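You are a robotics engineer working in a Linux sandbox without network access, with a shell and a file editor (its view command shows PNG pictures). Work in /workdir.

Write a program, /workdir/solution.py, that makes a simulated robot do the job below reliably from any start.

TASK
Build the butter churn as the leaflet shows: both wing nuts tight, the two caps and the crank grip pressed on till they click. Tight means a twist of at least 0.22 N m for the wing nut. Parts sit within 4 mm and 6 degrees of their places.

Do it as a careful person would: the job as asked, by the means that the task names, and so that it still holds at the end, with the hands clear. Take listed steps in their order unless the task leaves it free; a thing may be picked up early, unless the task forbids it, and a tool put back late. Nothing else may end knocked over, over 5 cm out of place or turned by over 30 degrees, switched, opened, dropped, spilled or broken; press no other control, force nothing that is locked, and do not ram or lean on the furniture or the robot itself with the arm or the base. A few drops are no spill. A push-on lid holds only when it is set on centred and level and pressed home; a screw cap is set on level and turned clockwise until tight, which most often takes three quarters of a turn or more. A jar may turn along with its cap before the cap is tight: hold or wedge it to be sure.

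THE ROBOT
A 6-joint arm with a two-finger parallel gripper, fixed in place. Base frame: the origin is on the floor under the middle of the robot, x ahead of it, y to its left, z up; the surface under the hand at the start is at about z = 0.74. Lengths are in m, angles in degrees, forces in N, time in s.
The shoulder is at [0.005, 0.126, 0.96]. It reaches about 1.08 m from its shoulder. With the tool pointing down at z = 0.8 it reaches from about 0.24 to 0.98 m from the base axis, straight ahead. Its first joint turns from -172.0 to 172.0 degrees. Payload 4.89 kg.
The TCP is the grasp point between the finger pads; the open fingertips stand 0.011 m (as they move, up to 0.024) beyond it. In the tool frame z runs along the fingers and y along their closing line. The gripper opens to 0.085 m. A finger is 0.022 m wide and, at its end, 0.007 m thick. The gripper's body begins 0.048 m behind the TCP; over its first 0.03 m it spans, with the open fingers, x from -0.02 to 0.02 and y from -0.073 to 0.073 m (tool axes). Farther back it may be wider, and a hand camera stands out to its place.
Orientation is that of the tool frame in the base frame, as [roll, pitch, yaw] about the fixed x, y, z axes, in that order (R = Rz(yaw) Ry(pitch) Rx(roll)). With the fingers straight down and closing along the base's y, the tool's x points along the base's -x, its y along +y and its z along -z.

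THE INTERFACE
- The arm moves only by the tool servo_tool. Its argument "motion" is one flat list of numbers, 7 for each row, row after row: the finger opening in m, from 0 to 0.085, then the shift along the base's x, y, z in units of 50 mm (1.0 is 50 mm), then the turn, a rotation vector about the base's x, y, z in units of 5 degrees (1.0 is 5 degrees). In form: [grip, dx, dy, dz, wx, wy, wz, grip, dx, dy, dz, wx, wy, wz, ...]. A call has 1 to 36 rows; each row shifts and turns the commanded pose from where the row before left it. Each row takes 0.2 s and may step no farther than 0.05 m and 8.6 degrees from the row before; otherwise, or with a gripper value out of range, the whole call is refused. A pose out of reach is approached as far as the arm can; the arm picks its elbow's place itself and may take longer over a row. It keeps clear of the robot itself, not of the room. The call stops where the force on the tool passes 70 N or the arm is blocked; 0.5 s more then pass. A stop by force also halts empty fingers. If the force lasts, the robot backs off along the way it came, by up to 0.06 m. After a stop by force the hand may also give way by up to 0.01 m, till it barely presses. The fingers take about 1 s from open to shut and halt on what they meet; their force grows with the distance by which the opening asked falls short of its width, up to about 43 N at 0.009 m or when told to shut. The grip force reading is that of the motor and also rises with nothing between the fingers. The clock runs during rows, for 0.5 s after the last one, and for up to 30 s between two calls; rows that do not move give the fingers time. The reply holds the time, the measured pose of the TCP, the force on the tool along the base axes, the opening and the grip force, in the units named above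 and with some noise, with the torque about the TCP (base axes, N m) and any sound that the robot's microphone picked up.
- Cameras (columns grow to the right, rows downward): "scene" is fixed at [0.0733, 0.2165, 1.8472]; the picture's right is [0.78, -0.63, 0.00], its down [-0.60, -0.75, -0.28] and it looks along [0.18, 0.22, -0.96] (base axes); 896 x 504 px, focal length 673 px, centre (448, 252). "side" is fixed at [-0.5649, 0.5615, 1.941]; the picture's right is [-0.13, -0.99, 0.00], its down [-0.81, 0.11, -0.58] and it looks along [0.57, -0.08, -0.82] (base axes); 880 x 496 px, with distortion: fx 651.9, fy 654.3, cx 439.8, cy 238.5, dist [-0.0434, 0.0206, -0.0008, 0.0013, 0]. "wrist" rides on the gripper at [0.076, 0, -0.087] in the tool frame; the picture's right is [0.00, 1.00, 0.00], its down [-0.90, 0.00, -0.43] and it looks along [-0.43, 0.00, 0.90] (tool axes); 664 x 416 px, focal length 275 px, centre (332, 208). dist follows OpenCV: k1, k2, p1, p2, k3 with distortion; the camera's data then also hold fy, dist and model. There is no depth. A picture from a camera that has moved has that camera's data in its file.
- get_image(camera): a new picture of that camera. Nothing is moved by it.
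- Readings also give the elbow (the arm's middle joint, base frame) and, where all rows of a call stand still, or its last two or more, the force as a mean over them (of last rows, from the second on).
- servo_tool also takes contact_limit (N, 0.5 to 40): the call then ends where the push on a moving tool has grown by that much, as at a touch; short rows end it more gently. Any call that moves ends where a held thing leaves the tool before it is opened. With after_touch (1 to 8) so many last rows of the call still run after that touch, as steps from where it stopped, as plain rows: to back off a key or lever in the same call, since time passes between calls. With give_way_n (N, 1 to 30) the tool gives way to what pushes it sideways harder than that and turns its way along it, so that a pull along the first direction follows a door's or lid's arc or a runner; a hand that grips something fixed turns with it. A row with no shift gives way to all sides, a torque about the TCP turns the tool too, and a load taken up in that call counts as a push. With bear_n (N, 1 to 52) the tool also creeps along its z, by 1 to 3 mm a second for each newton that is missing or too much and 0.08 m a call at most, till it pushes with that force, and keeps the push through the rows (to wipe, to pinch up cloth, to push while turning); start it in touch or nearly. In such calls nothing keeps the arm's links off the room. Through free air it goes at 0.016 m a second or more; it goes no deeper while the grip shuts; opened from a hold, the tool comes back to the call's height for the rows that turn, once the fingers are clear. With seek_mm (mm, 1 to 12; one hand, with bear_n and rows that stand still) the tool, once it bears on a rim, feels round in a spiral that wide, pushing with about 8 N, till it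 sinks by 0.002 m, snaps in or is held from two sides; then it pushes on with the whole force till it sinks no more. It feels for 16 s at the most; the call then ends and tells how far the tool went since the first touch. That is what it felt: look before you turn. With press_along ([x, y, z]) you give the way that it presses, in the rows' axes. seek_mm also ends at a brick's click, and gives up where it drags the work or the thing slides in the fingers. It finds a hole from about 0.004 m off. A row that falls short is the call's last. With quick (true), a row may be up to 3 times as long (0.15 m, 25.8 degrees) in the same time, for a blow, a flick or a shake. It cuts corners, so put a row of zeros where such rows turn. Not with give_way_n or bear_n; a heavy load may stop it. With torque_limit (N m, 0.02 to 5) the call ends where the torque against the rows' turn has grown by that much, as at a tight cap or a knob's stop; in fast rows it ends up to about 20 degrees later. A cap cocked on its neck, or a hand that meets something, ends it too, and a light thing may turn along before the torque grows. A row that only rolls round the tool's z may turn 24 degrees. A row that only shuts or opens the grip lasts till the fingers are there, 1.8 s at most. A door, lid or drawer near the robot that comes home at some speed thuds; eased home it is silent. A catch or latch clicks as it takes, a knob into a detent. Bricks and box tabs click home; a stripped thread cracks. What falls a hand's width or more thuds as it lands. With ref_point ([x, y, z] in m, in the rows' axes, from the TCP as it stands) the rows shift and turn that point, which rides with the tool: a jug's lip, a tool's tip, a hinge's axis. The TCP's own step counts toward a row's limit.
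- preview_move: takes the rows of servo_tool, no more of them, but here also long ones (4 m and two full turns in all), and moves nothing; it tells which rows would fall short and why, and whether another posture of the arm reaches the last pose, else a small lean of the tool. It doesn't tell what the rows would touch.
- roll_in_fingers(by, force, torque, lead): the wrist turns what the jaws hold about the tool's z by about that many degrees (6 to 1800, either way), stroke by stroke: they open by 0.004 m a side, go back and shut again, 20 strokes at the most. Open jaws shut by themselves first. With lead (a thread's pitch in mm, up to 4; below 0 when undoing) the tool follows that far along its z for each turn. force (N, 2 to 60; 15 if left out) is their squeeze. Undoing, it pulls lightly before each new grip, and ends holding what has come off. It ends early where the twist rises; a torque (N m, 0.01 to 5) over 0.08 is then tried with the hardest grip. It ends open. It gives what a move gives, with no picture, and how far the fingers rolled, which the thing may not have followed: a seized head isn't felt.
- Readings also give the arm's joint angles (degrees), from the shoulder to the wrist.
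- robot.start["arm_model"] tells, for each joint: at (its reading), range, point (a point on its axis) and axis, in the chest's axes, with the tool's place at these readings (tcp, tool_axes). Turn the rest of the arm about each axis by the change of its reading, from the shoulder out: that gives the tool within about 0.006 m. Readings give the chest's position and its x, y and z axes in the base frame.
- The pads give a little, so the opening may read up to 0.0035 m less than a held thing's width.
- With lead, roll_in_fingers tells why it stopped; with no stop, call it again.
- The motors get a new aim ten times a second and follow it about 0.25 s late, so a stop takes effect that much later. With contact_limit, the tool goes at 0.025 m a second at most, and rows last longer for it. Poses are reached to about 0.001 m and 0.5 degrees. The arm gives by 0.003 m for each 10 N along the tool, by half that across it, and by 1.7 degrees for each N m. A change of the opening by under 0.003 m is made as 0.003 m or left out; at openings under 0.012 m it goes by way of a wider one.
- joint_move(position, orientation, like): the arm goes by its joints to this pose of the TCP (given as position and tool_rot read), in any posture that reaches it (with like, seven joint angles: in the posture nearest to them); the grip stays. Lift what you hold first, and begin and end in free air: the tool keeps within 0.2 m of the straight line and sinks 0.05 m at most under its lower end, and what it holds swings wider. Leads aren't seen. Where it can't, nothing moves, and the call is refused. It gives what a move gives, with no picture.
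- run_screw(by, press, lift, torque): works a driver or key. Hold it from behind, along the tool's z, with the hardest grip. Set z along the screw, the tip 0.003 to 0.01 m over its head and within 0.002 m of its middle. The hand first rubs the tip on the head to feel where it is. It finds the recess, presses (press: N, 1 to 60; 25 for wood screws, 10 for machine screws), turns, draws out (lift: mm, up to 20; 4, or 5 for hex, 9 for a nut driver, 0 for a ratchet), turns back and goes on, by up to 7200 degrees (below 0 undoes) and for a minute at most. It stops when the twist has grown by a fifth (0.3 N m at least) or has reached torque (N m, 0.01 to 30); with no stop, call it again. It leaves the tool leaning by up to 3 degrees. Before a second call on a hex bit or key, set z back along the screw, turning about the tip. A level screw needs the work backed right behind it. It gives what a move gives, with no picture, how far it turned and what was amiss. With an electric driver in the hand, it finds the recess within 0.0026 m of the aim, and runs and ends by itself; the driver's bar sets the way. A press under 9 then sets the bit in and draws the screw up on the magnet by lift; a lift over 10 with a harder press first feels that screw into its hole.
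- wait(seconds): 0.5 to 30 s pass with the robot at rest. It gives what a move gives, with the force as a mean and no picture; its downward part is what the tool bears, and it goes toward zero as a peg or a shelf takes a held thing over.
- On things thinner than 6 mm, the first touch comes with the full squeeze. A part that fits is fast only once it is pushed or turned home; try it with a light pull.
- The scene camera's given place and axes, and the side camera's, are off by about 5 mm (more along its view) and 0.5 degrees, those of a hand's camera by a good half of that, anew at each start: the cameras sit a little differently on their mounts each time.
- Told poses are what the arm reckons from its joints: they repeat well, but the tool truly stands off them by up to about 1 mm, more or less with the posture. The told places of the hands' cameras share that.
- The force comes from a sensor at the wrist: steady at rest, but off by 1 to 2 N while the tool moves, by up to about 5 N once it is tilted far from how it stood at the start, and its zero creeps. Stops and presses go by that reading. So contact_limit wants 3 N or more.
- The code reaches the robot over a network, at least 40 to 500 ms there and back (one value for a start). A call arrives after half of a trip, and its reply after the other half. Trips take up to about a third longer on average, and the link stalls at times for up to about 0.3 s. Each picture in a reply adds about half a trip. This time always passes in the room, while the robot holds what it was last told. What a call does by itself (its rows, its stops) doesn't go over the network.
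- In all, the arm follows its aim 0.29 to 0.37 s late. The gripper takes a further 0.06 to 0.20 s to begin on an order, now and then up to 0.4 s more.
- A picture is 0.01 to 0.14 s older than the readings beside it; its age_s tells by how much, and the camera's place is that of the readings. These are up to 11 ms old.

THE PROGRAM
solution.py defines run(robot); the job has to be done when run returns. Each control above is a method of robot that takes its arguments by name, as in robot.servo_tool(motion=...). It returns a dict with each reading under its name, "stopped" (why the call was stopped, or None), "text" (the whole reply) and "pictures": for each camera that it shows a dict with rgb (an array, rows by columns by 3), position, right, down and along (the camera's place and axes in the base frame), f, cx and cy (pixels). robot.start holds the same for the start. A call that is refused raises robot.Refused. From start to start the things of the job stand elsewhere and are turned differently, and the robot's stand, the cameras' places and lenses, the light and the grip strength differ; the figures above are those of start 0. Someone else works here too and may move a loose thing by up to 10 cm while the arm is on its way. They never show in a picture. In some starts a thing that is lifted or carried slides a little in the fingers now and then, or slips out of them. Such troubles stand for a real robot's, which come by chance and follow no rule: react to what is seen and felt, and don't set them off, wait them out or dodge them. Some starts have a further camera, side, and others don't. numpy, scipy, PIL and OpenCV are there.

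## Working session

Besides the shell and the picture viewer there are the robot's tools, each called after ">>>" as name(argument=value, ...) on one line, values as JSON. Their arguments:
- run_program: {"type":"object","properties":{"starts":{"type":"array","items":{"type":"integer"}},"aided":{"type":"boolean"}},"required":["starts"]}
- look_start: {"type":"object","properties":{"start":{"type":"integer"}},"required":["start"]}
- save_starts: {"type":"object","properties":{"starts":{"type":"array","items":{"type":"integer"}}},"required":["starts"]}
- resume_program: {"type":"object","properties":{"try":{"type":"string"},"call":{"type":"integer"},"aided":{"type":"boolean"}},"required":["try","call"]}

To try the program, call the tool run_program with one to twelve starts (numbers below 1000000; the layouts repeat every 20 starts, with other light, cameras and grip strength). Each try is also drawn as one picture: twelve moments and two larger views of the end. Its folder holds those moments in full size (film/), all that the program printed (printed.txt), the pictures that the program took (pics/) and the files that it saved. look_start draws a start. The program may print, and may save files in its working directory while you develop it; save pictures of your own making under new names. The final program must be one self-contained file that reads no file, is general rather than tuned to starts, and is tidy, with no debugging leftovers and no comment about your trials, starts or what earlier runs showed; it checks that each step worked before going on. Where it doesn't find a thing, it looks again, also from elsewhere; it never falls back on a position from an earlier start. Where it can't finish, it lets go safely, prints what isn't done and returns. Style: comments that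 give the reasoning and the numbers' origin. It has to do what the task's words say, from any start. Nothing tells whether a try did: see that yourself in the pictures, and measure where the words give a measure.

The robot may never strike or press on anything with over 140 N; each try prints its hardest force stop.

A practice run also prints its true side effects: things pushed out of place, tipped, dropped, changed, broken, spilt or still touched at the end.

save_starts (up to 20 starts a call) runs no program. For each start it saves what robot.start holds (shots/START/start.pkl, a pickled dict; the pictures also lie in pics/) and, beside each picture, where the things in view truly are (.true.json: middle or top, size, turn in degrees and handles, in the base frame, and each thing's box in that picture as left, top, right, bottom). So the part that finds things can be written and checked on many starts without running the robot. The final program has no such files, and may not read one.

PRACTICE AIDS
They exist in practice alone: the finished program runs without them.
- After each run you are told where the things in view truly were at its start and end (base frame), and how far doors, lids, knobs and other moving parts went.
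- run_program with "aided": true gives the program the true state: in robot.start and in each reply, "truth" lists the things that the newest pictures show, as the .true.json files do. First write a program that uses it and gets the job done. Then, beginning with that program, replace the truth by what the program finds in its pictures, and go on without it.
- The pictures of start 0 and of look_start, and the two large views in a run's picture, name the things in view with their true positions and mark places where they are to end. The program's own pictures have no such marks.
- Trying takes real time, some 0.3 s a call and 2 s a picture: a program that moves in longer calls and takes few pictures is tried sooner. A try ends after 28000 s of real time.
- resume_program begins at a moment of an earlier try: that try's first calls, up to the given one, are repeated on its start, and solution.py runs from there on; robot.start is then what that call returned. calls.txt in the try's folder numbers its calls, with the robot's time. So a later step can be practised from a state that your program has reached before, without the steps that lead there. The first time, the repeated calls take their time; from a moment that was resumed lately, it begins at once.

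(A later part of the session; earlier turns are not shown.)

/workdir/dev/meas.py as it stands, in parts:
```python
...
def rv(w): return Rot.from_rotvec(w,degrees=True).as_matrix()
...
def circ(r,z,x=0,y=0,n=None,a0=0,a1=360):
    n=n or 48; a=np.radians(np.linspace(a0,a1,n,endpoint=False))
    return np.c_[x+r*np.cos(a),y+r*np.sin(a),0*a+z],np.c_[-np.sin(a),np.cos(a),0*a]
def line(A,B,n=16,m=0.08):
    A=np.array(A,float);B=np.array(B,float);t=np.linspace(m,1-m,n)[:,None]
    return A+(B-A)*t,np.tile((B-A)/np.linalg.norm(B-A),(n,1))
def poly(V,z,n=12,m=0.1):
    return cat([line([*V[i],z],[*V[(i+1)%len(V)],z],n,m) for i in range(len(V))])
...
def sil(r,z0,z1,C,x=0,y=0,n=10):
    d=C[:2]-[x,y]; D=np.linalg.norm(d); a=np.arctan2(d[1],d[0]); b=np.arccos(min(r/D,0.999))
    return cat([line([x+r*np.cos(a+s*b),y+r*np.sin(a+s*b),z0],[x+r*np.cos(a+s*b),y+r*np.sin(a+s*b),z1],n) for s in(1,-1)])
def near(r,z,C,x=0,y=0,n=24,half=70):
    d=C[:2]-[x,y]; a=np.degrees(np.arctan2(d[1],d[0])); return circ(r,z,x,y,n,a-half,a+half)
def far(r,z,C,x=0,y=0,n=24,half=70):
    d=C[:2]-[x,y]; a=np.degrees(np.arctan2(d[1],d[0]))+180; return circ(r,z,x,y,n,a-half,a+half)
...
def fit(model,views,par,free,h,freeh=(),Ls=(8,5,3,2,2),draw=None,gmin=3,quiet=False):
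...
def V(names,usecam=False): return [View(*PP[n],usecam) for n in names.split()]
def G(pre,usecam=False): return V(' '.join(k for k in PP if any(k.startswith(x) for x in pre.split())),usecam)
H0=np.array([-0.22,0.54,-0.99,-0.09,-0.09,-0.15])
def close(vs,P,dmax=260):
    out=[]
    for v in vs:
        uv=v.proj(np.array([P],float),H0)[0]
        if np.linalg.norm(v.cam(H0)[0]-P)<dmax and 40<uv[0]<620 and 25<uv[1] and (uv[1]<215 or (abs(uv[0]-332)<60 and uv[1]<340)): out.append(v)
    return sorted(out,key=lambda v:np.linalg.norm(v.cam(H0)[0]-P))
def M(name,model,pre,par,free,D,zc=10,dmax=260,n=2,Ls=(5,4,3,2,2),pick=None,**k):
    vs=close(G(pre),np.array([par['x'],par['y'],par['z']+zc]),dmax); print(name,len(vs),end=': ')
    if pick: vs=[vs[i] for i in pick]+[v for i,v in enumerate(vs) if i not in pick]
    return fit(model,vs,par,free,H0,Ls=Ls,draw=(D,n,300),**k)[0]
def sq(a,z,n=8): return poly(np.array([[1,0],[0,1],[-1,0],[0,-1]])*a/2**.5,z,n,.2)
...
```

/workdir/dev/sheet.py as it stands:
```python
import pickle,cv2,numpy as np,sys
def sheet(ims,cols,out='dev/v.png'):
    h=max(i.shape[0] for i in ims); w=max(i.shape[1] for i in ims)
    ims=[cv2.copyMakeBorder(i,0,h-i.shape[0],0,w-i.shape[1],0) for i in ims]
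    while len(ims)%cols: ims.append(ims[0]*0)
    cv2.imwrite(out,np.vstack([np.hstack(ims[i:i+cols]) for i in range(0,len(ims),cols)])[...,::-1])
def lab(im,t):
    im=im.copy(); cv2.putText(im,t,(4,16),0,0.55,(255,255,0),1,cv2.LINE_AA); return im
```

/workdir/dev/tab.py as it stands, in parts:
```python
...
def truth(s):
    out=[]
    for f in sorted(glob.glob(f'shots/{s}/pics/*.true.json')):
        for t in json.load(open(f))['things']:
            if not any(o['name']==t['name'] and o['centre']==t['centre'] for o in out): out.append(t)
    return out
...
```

View /workdir/dev/v.png

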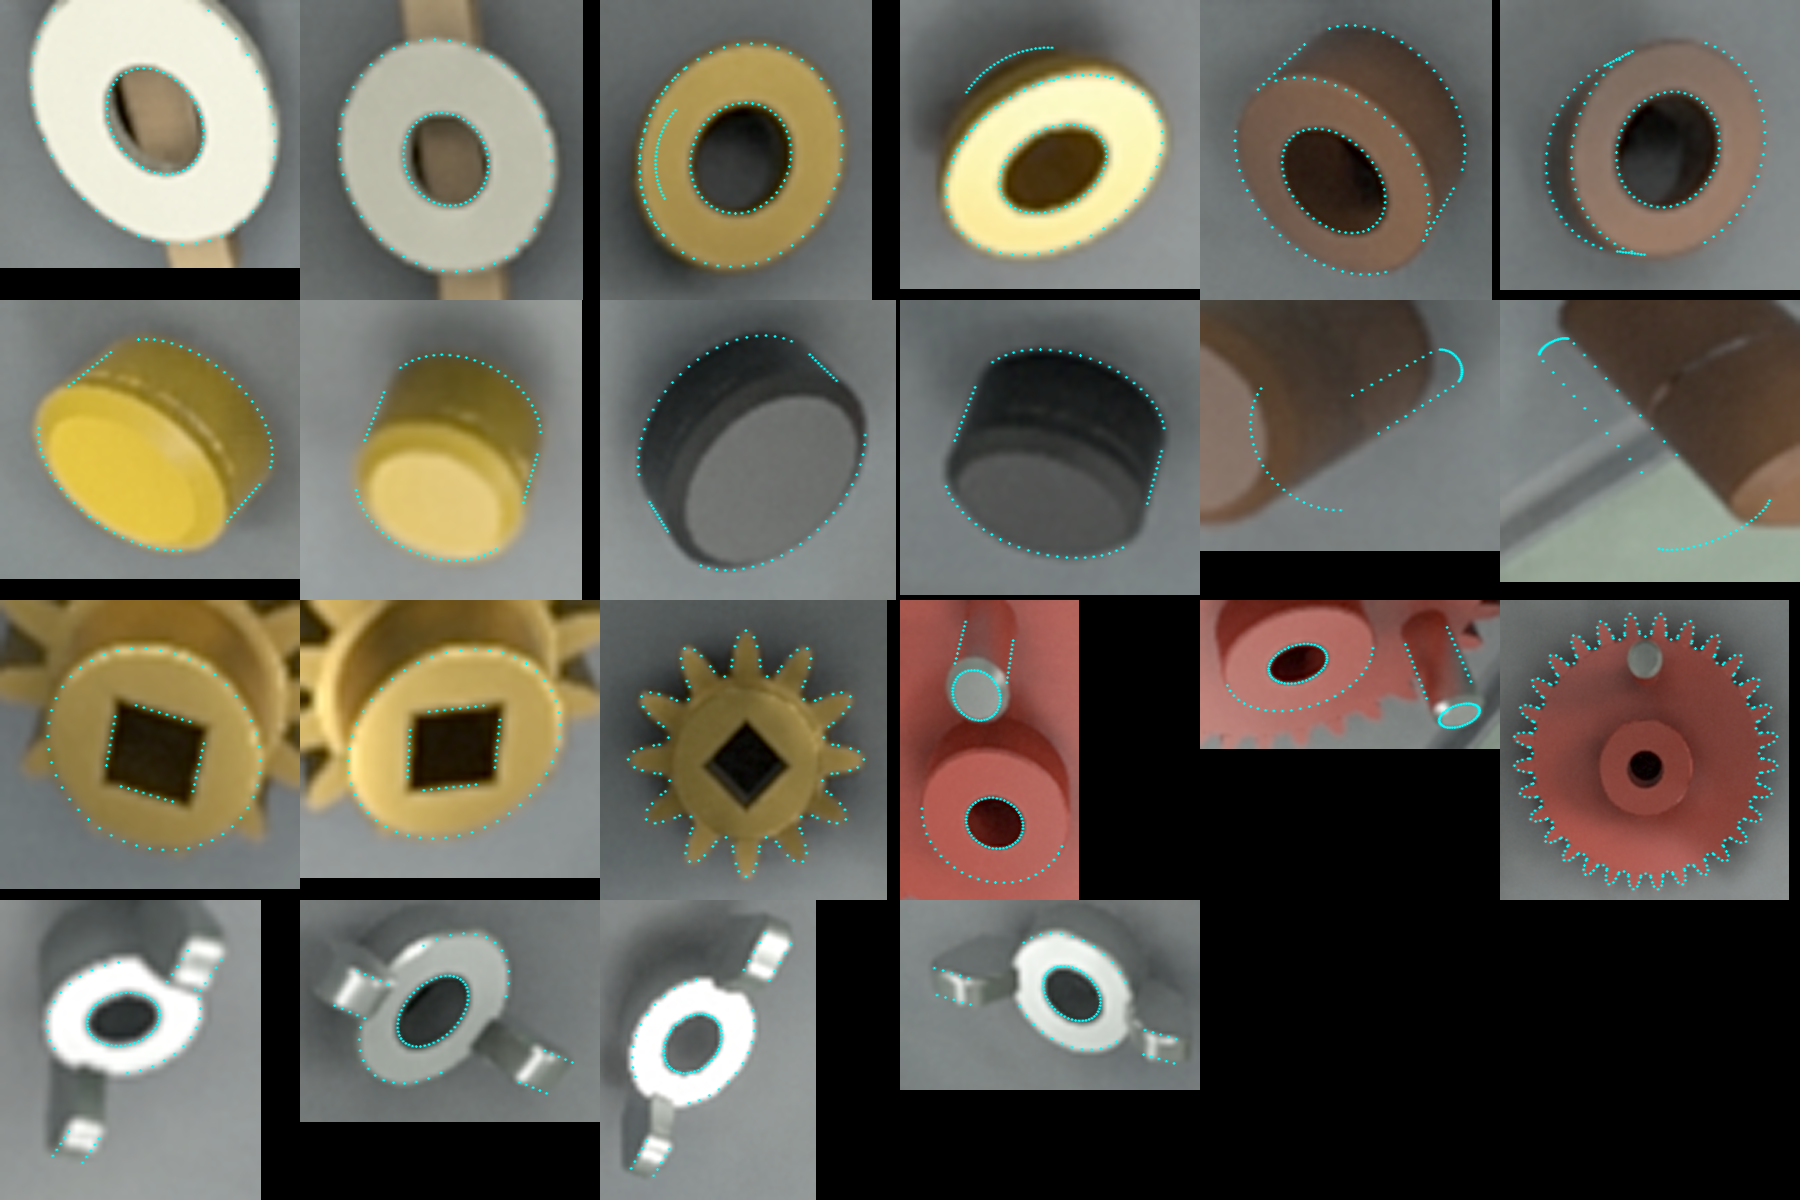

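```bash
cd /workdir; cat > dev/m6.py <<'E'
from meas import *
D=[]
M('grip',lambda p,C:[sil(p['r'],1,30,C),near(p['r'],p['h0'],C),far(p['r'],p['h'],C)],'7B',dict(x=619,y=143,z=744,r=9,h=37,h0=0),'x y r h h0',D,Ls=(12,8,6,4,3,2),zc=20,pick=[1,4],n=1)
def br(p,C):
    z=p['h']; L=p['L']/2; w=p['w']/2; a=p['a']/2
    return [poly([(-a,-w),(-L,-w),(-L,w),(L,w),(L,-w),(a,-w),(a,-p['la']),(-a,-p['la'])],z,14),circ(p['rc'],z),circ(p['rh'],z,p['px'],n=20),circ(p['rh'],z,-p['px'],n=20),
      sil(p['rp'],z+3,z+24,C,0,p['py']),sil(p['rq'],z+30,z+36,C,0,p['py']),far(p['rq'],p['hp'],C,0,p['py'])]
b=dict(x=603.5,y=302.7,z=752,yaw=-43,h=12,L=204,w=32,a=28,la=66,rc=8.5,rh=4.7,px=85,py=-52,rp=4.5,rq=3.7,hp=49.5)
vs=V('4bridge_top 2B')+G('7Bb')
p,_=fit(br,vs,b,'x y yaw h',H0,Ls=(16,10,6)); p,_=fit(br,vs,p,' '.join(k for k in b if k!='z'),H0,Ls=(6,4,3,2,2),draw=(D,1,600))
D.clear() if 0 else 0
fit(lambda p,C:[br(p,C)[i] for i in(4,5,6)],G('7Bb')[1::2],p,'rp rq hp',H0,Ls=(2,),draw=(D,2,300))
M('stud',lambda p,C:[far(p['rc'],p['zc'],C,half=60),near(p['rc'],p['zc'],C,half=100),sil(p['r'],p['zc']+4,p['zc']+20,C),far(p['r'],p['h'],C)],'7stud',dict(x=343,y=368.8,z=740,rc=14.6,zc=156.5,r=3.7,h=180),'x y rc zc r h',D,zc=170,n=3,pick=[0,5,6])
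def sh(p,C):
    a=p['a']/2**.5; V4=np.array([[1,0],[0,1],[-1,0],[0,-1]])*a; d=C[:2]; s=V4@[-d[1],d[0]]
    return [line([*V4[s.argmax()],60],[*V4[s.argmax()],158],16),line([*V4[s.argmin()],60],[*V4[s.argmin()],158],16),sil(p['r'],164,171,C),far(p['r'],p['h'],C)]
M('shaft',sh,'7shaft 4shaft_side',dict(x=97.7,y=509.6,z=744,yaw=-31,a=7.5,r=3.2,h=172.5,rx=0,ry=0),'x y yaw a r h',D,zc=160,n=0)
M('shaft',lambda p,C:[sil(p['r'],164,171,C),far(p['r'],p['h'],C),sq(7.5,p['hs'])],'7shaft',dict(x=97.7,y=509.6,z=744,yaw=-31,r=3.2,h=172.5,hs=162),'x y r h',D,zc=160,n=3,pick=[0,4,5])
def da(p,C):
    L=[circ(p['r'],p['h']),sq(p['a'],p['h'])]
    for i in range(6):
        R=rv([0,0,60*i]); L+=[line(R@[14,s*p['w']/2,p['hb']],R@[34,s*p['w']/2,p['hb']],6) for s in(1,-1)]+[line(R@[p['l'],-1,p['hb']],R@[p['l'],1,p['hb']],2)]
    return L
M('dasher',da,'7A 4dasher 7shaft',dict(x=113.7,y=612.6,z=744,yaw=-31,r=12,a=8.3,h=20,hb=16,w=6,l=36),'x y yaw r a h hb w l',D,dmax=330,n=1)
M('lid',lambda p,C:[circ(p['r'],p['h'],n=90),circ(p['ri'],p['hk']),far(p['rk'],p['hk'],C,half=90)],'7A 4lid 7shaft',dict(x=-44.3,y=641.8,z=744,r=60,h=9,ri=6.5,rk=13,hk=21),'x y r h ri rk hk',D,dmax=330,n=1)
M('seat',lambda p,C:[far(p['r'],p['h'],C,n=48),near(p['ri'],p['h'],C,n=48),near(p['r'],p['h0'],C,n=48),far(p['ri'],p['h0'],C,n=48)],'7A 4seat',dict(x=173.7,y=702.6,z=752,r=50,h=5,h0=0,ri=36),'x y r h ri h0',D,dmax=360,n=1)
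M('pot',lambda p,C:[circ(p['r'],p['h'],n=90),circ(p['ri'],p['h'],n=90),circ(p['rs'],p['hs']),circ(p['rh'],p['hs'],n=20),circ(p['rl'],p['hl'])],'7A 4pot_top',dict(x=41.7,y=777.6,z=744,r=58.3,ri=56,h=105,rs=8,rh=3.6,hs=14,rl=47,hl=16),'x y r ri h rs rh hs rl hl',D,dmax=360,n=1,zc=80)
D=[d if max(d.shape)<=300 else cv2.resize(d,None,fx=.5,fy=.5,interpolation=cv2.INTER_AREA) for d in D]
sheet(D,5)
E
time python3 dev/m6.py
```

```text
grip 7: x=620.53(0.02) y=148.63(0.02) r=9.34(0.02) h=40.43(0.04) h0=0.81(0.05) | med 0.22 448
x=603.74(0.01) y=303.43(0.01) yaw=-42.95(0.01) h=11.94(0.02) | med 0.434 2504
x=603.82(0.01) y=303.52(0.01) yaw=-42.95(0.01) h=11.96(0.02) L=203.39(0.08) w=31.71(0.04) a=29.74(0.05) la=66.42(0.04) rc=8.73(0.02) rh=4.51(0.02) px=84.97(0.03) py=-52.53(0.03) rp=4.92(0.03) rq=3.24(0.03) hp=50.37(0.05) | med 0.245 2478
rp=4.87(0.03) rq=3.90(0.04) hp=49.59(0.06) | med 0.195 249
stud 4: Traceback (most recent call last):
  File "/workdir/dev/m6.py", line 13, in <module>
    M('stud',lambda p,C:[far(p['rc'],p['zc'],C,half=60),near(p['rc'],p['zc'],C,half=100),sil(p['r'],p['zc']+4,p['zc']+20,C),far(p['r'],p['h'],C)],'7stud',dict(x=343,y=368.8,z=740,rc=14.6,zc=156.5,r=3.7,h=180),'x y rc zc r h',D,zc=170,n=3,pick=[0,5,6])
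    ~^^^^^^^^^^^^^^^^^^^^^^^^^^^^^^^^^^^^^^^^^^^^^^^^^^^^^^^^^^^^^^^^^^^^^^^^^^^^^^^^^^^^^^^^^^^^^^^^^^^^^^^^^^^^^^^^^^^^^^^^^^^^^^^^^^^^^^^^^^^^^^^^^^^^^^^^^^^^^^^^^^^^^^^^^^^^^^^^^^^^^^^^^^^^^^^^^^^^^^^^^^^^^^^^^^^^^^^^^^^^^^^^^^^^^^^^^^^^^^^^^^^^^^
  File "/workdir/dev/meas.py", line 87, in M
    if pick: vs=[vs[i] for i in pick]+[v for i,v in enumerate(vs) if i not in pick]
                 ~~^^^
IndexError: list index out of range

real	0m4.848s
user	0m6.712s
sys	0m0.227s
```

View /workdir/dev/v.png

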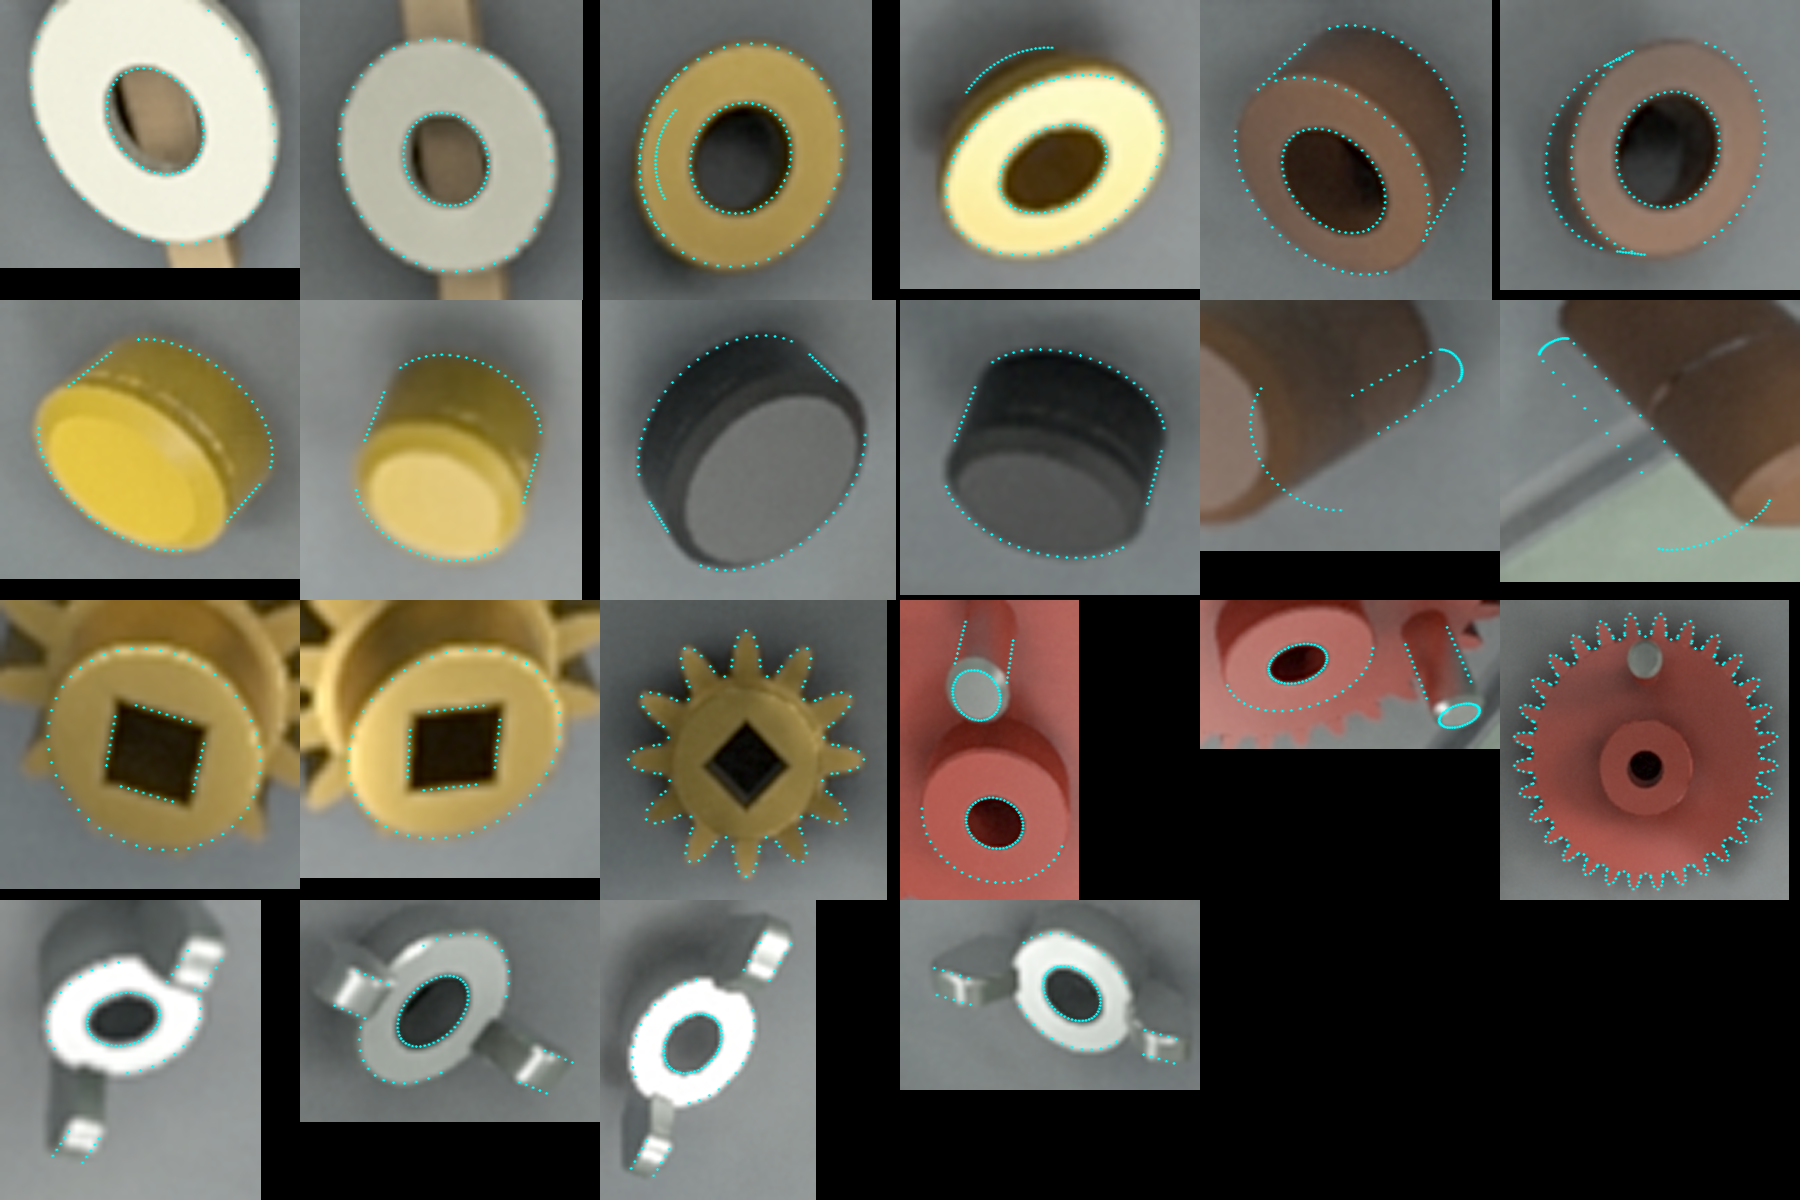

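```bash
cd /workdir; sed -i 's/25<uv\[1\] and/12<uv[1] and/; s/if pick: vs=\[vs\[i\] for i in pick\]/if pick: vs=[vs[i] for i in pick if i<len(vs)]/; s/(uv\[1\]<215 or (abs(uv\[0\]-332)<60 and uv\[1\]<340))/(uv[1]<235 or (abs(uv[0]-332)<60 and uv[1]<360))/' dev/meas.py; sed -i "s/'7stud',dict/'7stud 3post1',dict/; s/pick=\[0,5,6\]/pick=[0,1,4]/" dev/m6.py; python3 dev/m6.py | tail -n +5 && echo OK
```

```text
stud 6: x=342.93(0.02) y=369.35(0.01) rc=14.71(0.02) zc=155.81(0.03) r=3.86(0.02) h=179.05(0.07) | med 0.302 548
shaft 10: x=98.38(0.02) y=508.99(0.02) yaw=-32.80(0.35) a=8.07(0.04) r=2.75(0.03) h=172.94(0.03) | med 0.263 740
shaft 8: x=98.18(0.05) y=508.98(0.03) r=2.29(0.04) h=173.23(0.05) | med 0.384 571
dasher 12: x=114.20(0.01) y=612.55(0.01) yaw=-31.20(0.03) r=11.98(0.02) a=7.84(0.04) h=20.03(0.05) hb=10.37(0.05) w=5.28(0.03) l=35.42(0.03) | med 0.157 1961
lid 4: x=-43.49(0.02) y=641.61(0.03) r=60.01(0.03) h=9.11(0.05) ri=6.92(0.03) rk=13.36(0.05) hk=21.49(0.05) | med 0.248 616
seat 5: x=174.42(0.01) y=702.42(0.02) r=50.14(0.03) h=3.99(0.07) ri=35.66(0.03) h0=5.41(0.08) | med 0.167 838
pot 5: x=42.05(0.02) y=777.39(0.02) r=57.04(0.02) ri=57.04(0.02) h=104.63(0.03) rs=9.01(0.04) rh=3.77(0.06) hs=17.54(0.25) rl=49.55(0.06) hl=8.28(0.17) | med 0.216 1017
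OK
```

View /workdir/dev/v.png

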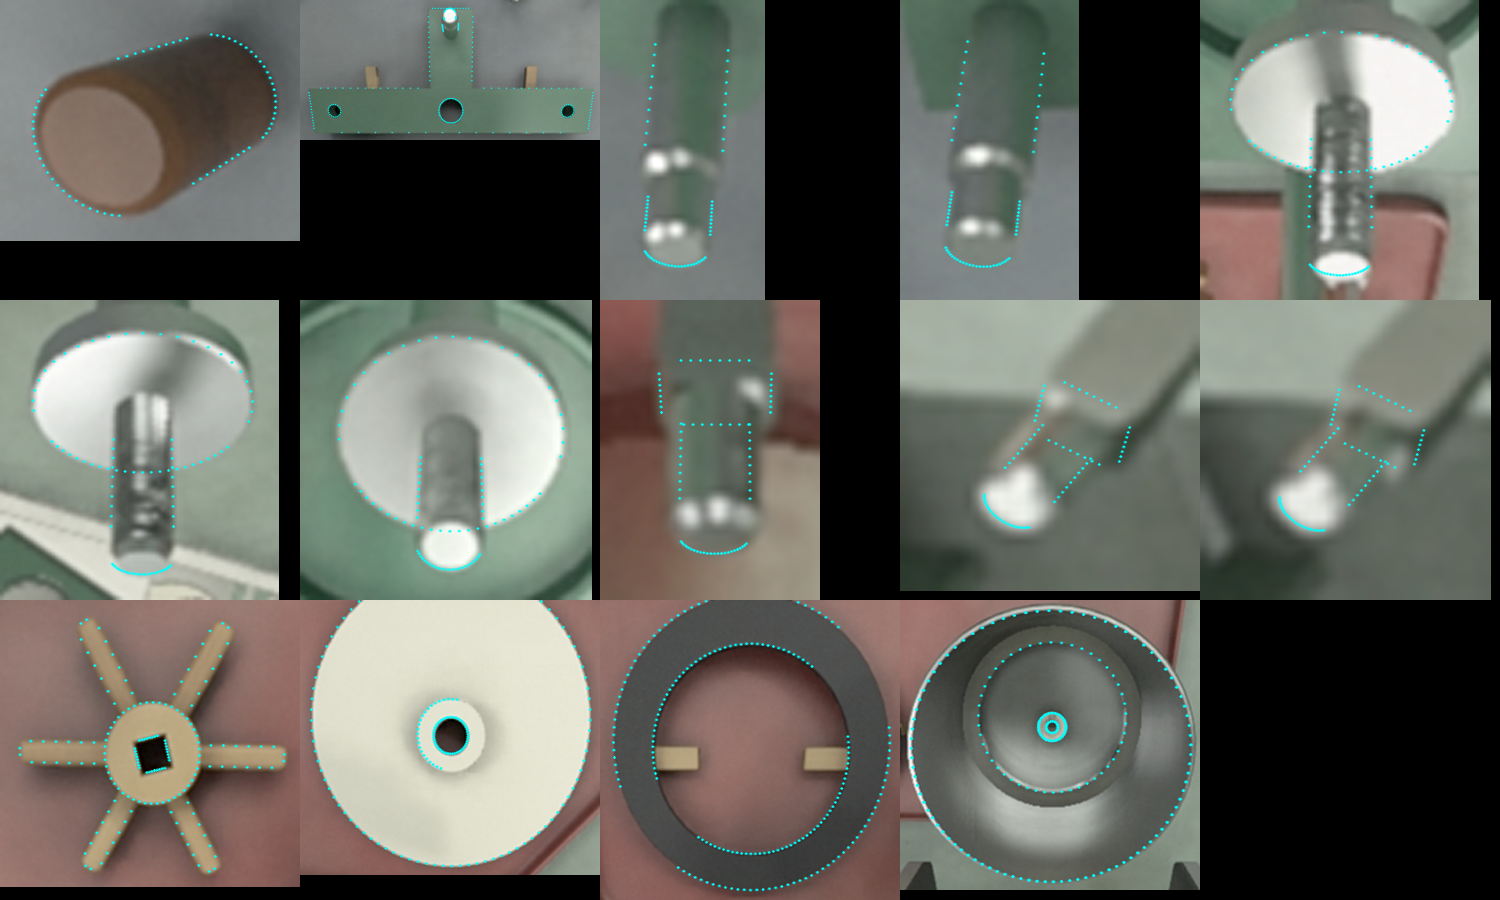

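```bash
cd /workdir; python3 - <<'E'
import sys,glob; sys.path.insert(0,'dev')
from base import *
np.set_printoptions(precision=3,suppress=True,linewidth=150)
L=pickle.load(open('runs/006_start0/log.pkl','rb'))
P=np.array([l[4] for l in L[:36]])*1000; Rs=[l[5] for l in L[:36]]
def scan(P,steps,name):
    best=[]
    for a in np.arange(0,180,.25):
        u=np.array([np.cos(np.radians(a)),np.sin(np.radians(a))])
        for s in steps: best.append((round(abs(np.exp(2j*np.pi*(P[:,:2]@u)/s).mean()),2),a,round(s,3)))
    best.sort(reverse=True); print(name,best[:2],[b for b in best if abs(b[1]-best[0][1])>20][:1],sorted([(round(abs(np.exp(2j*np.pi*P[:,2]/s).mean()),2),round(s,3)) for s in steps])[-1])
scan(P,np.arange(.7,1.5,.005),'pos')
W=np.array([Rot.from_matrix(R@Rs[0].T).as_rotvec(degrees=True) for R in Rs]); scan(W,np.arange(.3,.8,.0025),'rotvec rel')
W=np.array([Rot.from_matrix(R@np.diag([-1,1,-1])).as_rotvec(degrees=True) for R in Rs]); scan(W,np.arange(.3,.8,.0025),'rotvec abs')
W=np.array([Rot.from_matrix(R@np.diag([-1,1,-1])).as_euler('xyz',degrees=True) for R in Rs]); scan(W,np.arange(.3,.8,.0025),'euler')
for a in (-45,45):
  W=np.array([Rot.from_matrix(Rot.from_euler('z',a,degrees=True).as_matrix()@R@np.diag([-1,1,-1])).as_euler('xyz',degrees=True) for R in Rs]); scan(W,np.arange(.3,.8,.0025),f'euler{a}')
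P=np.array([l[4] for l in L[35:]])*1000; scan(P,np.arange(.7,1.5,.005),'pos small')
E
```

```text
pos [(np.float64(0.5), np.float64(162.0), np.float64(1.235)), (np.float64(0.5), np.float64(161.75), np.float64(1.24))] [(np.float64(0.49), np.float64(60.0), np.float64(0.71))] (np.float64(0.37), np.float64(1.22))
rotvec rel [(np.float64(0.73), np.float64(108.75), np.float64(0.575)), (np.float64(0.72), np.float64(109.25), np.float64(0.58))] [(np.float64(0.59), np.float64(5.0), np.float64(0.485))] (np.float64(0.5), np.float64(0.425))
rotvec abs [(np.float64(0.73), np.float64(91.75), np.float64(0.588)), (np.float64(0.73), np.float64(91.75), np.float64(0.585))] [(np.float64(0.58), np.float64(168.0), np.float64(0.495))] (np.float64(0.48), np.float64(0.428))
euler [(np.float64(0.7), np.float64(76.0), np.float64(0.588)), (np.float64(0.7), np.float64(75.75), np.float64(0.59))] [(np.float64(0.59), np.float64(112.75), np.float64(0.713))] (np.float64(0.47), np.float64(0.428))
euler-45 [(np.float64(0.7), np.float64(76.0), np.float64(0.588)), (np.float64(0.7), np.float64(75.75), np.float64(0.59))] [(np.float64(0.59), np.float64(112.75), np.float64(0.713))] (np.float64(0.47), np.float64(0.428))
euler45 [(np.float64(0.7), np.float64(76.0), np.float64(0.588)), (np.float64(0.7), np.float64(75.75), np.float64(0.59))] [(np.float64(0.59), np.float64(112.75), np.float64(0.713))] (np.float64(0.47), np.float64(0.428))
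pos small [(np.float64(0.84), np.float64(60.25), np.float64(1.125)), (np.float64(0.84), np.float64(60.25), np.float64(1.12))] [(np.float64(0.71), np.float64(100.5), np.float64(0.74))] (np.float64(0.8), np.float64(1.13))
```

```bash
cd /workdir
python3 - <<'E'
import pickle,numpy as np,sys
sys.path.insert(0,'dev')
np.set_printoptions(precision=2,suppress=True,linewidth=150)
E,H=pickle.load(open('dev/hand.pkl','rb'))
ok=(abs(H[:,3:6])<0.7).all(1); print(ok.sum(),H[ok].mean(0),H[ok].std(0),np.where(~ok)[0],H[~ok])
from tab import truth
o=[]
for s in range(60):
    d=pickle.load(open(f'shots/{s}/start.pkl','rb')); c=d['pictures']['scene']; st=[t for t in truth(s) if t['name']=='churn stand'][0]
    p=c['position']+c['along']*(0.74-c['position'][2])/c['along'][2]; o.append(p[:2]-st['centre'][:2])
o=np.array(o); print(o.mean(0),o.std(0),np.sort(np.hypot(*o.T))[-6:])
E
```

```text
57 [-0.14 -0.28 -1.18  0.02 -0.01  0.01  0.01] [1.97 1.62 3.08 0.17 0.18 0.18 0.1 ] [ 1 37 45] [[-3.55 -0.06  3.94  0.03  0.82  0.36 -0.31]
 [-5.3  -6.   -0.82 -1.03  3.26 -3.39 -0.44]
 [-3.99  3.47  0.34  0.74  1.97  2.65 -0.57]]
[ 0.03 -0.02] [0.04 0.08] [0.12 0.14 0.14 0.15 0.17 0.41]
```

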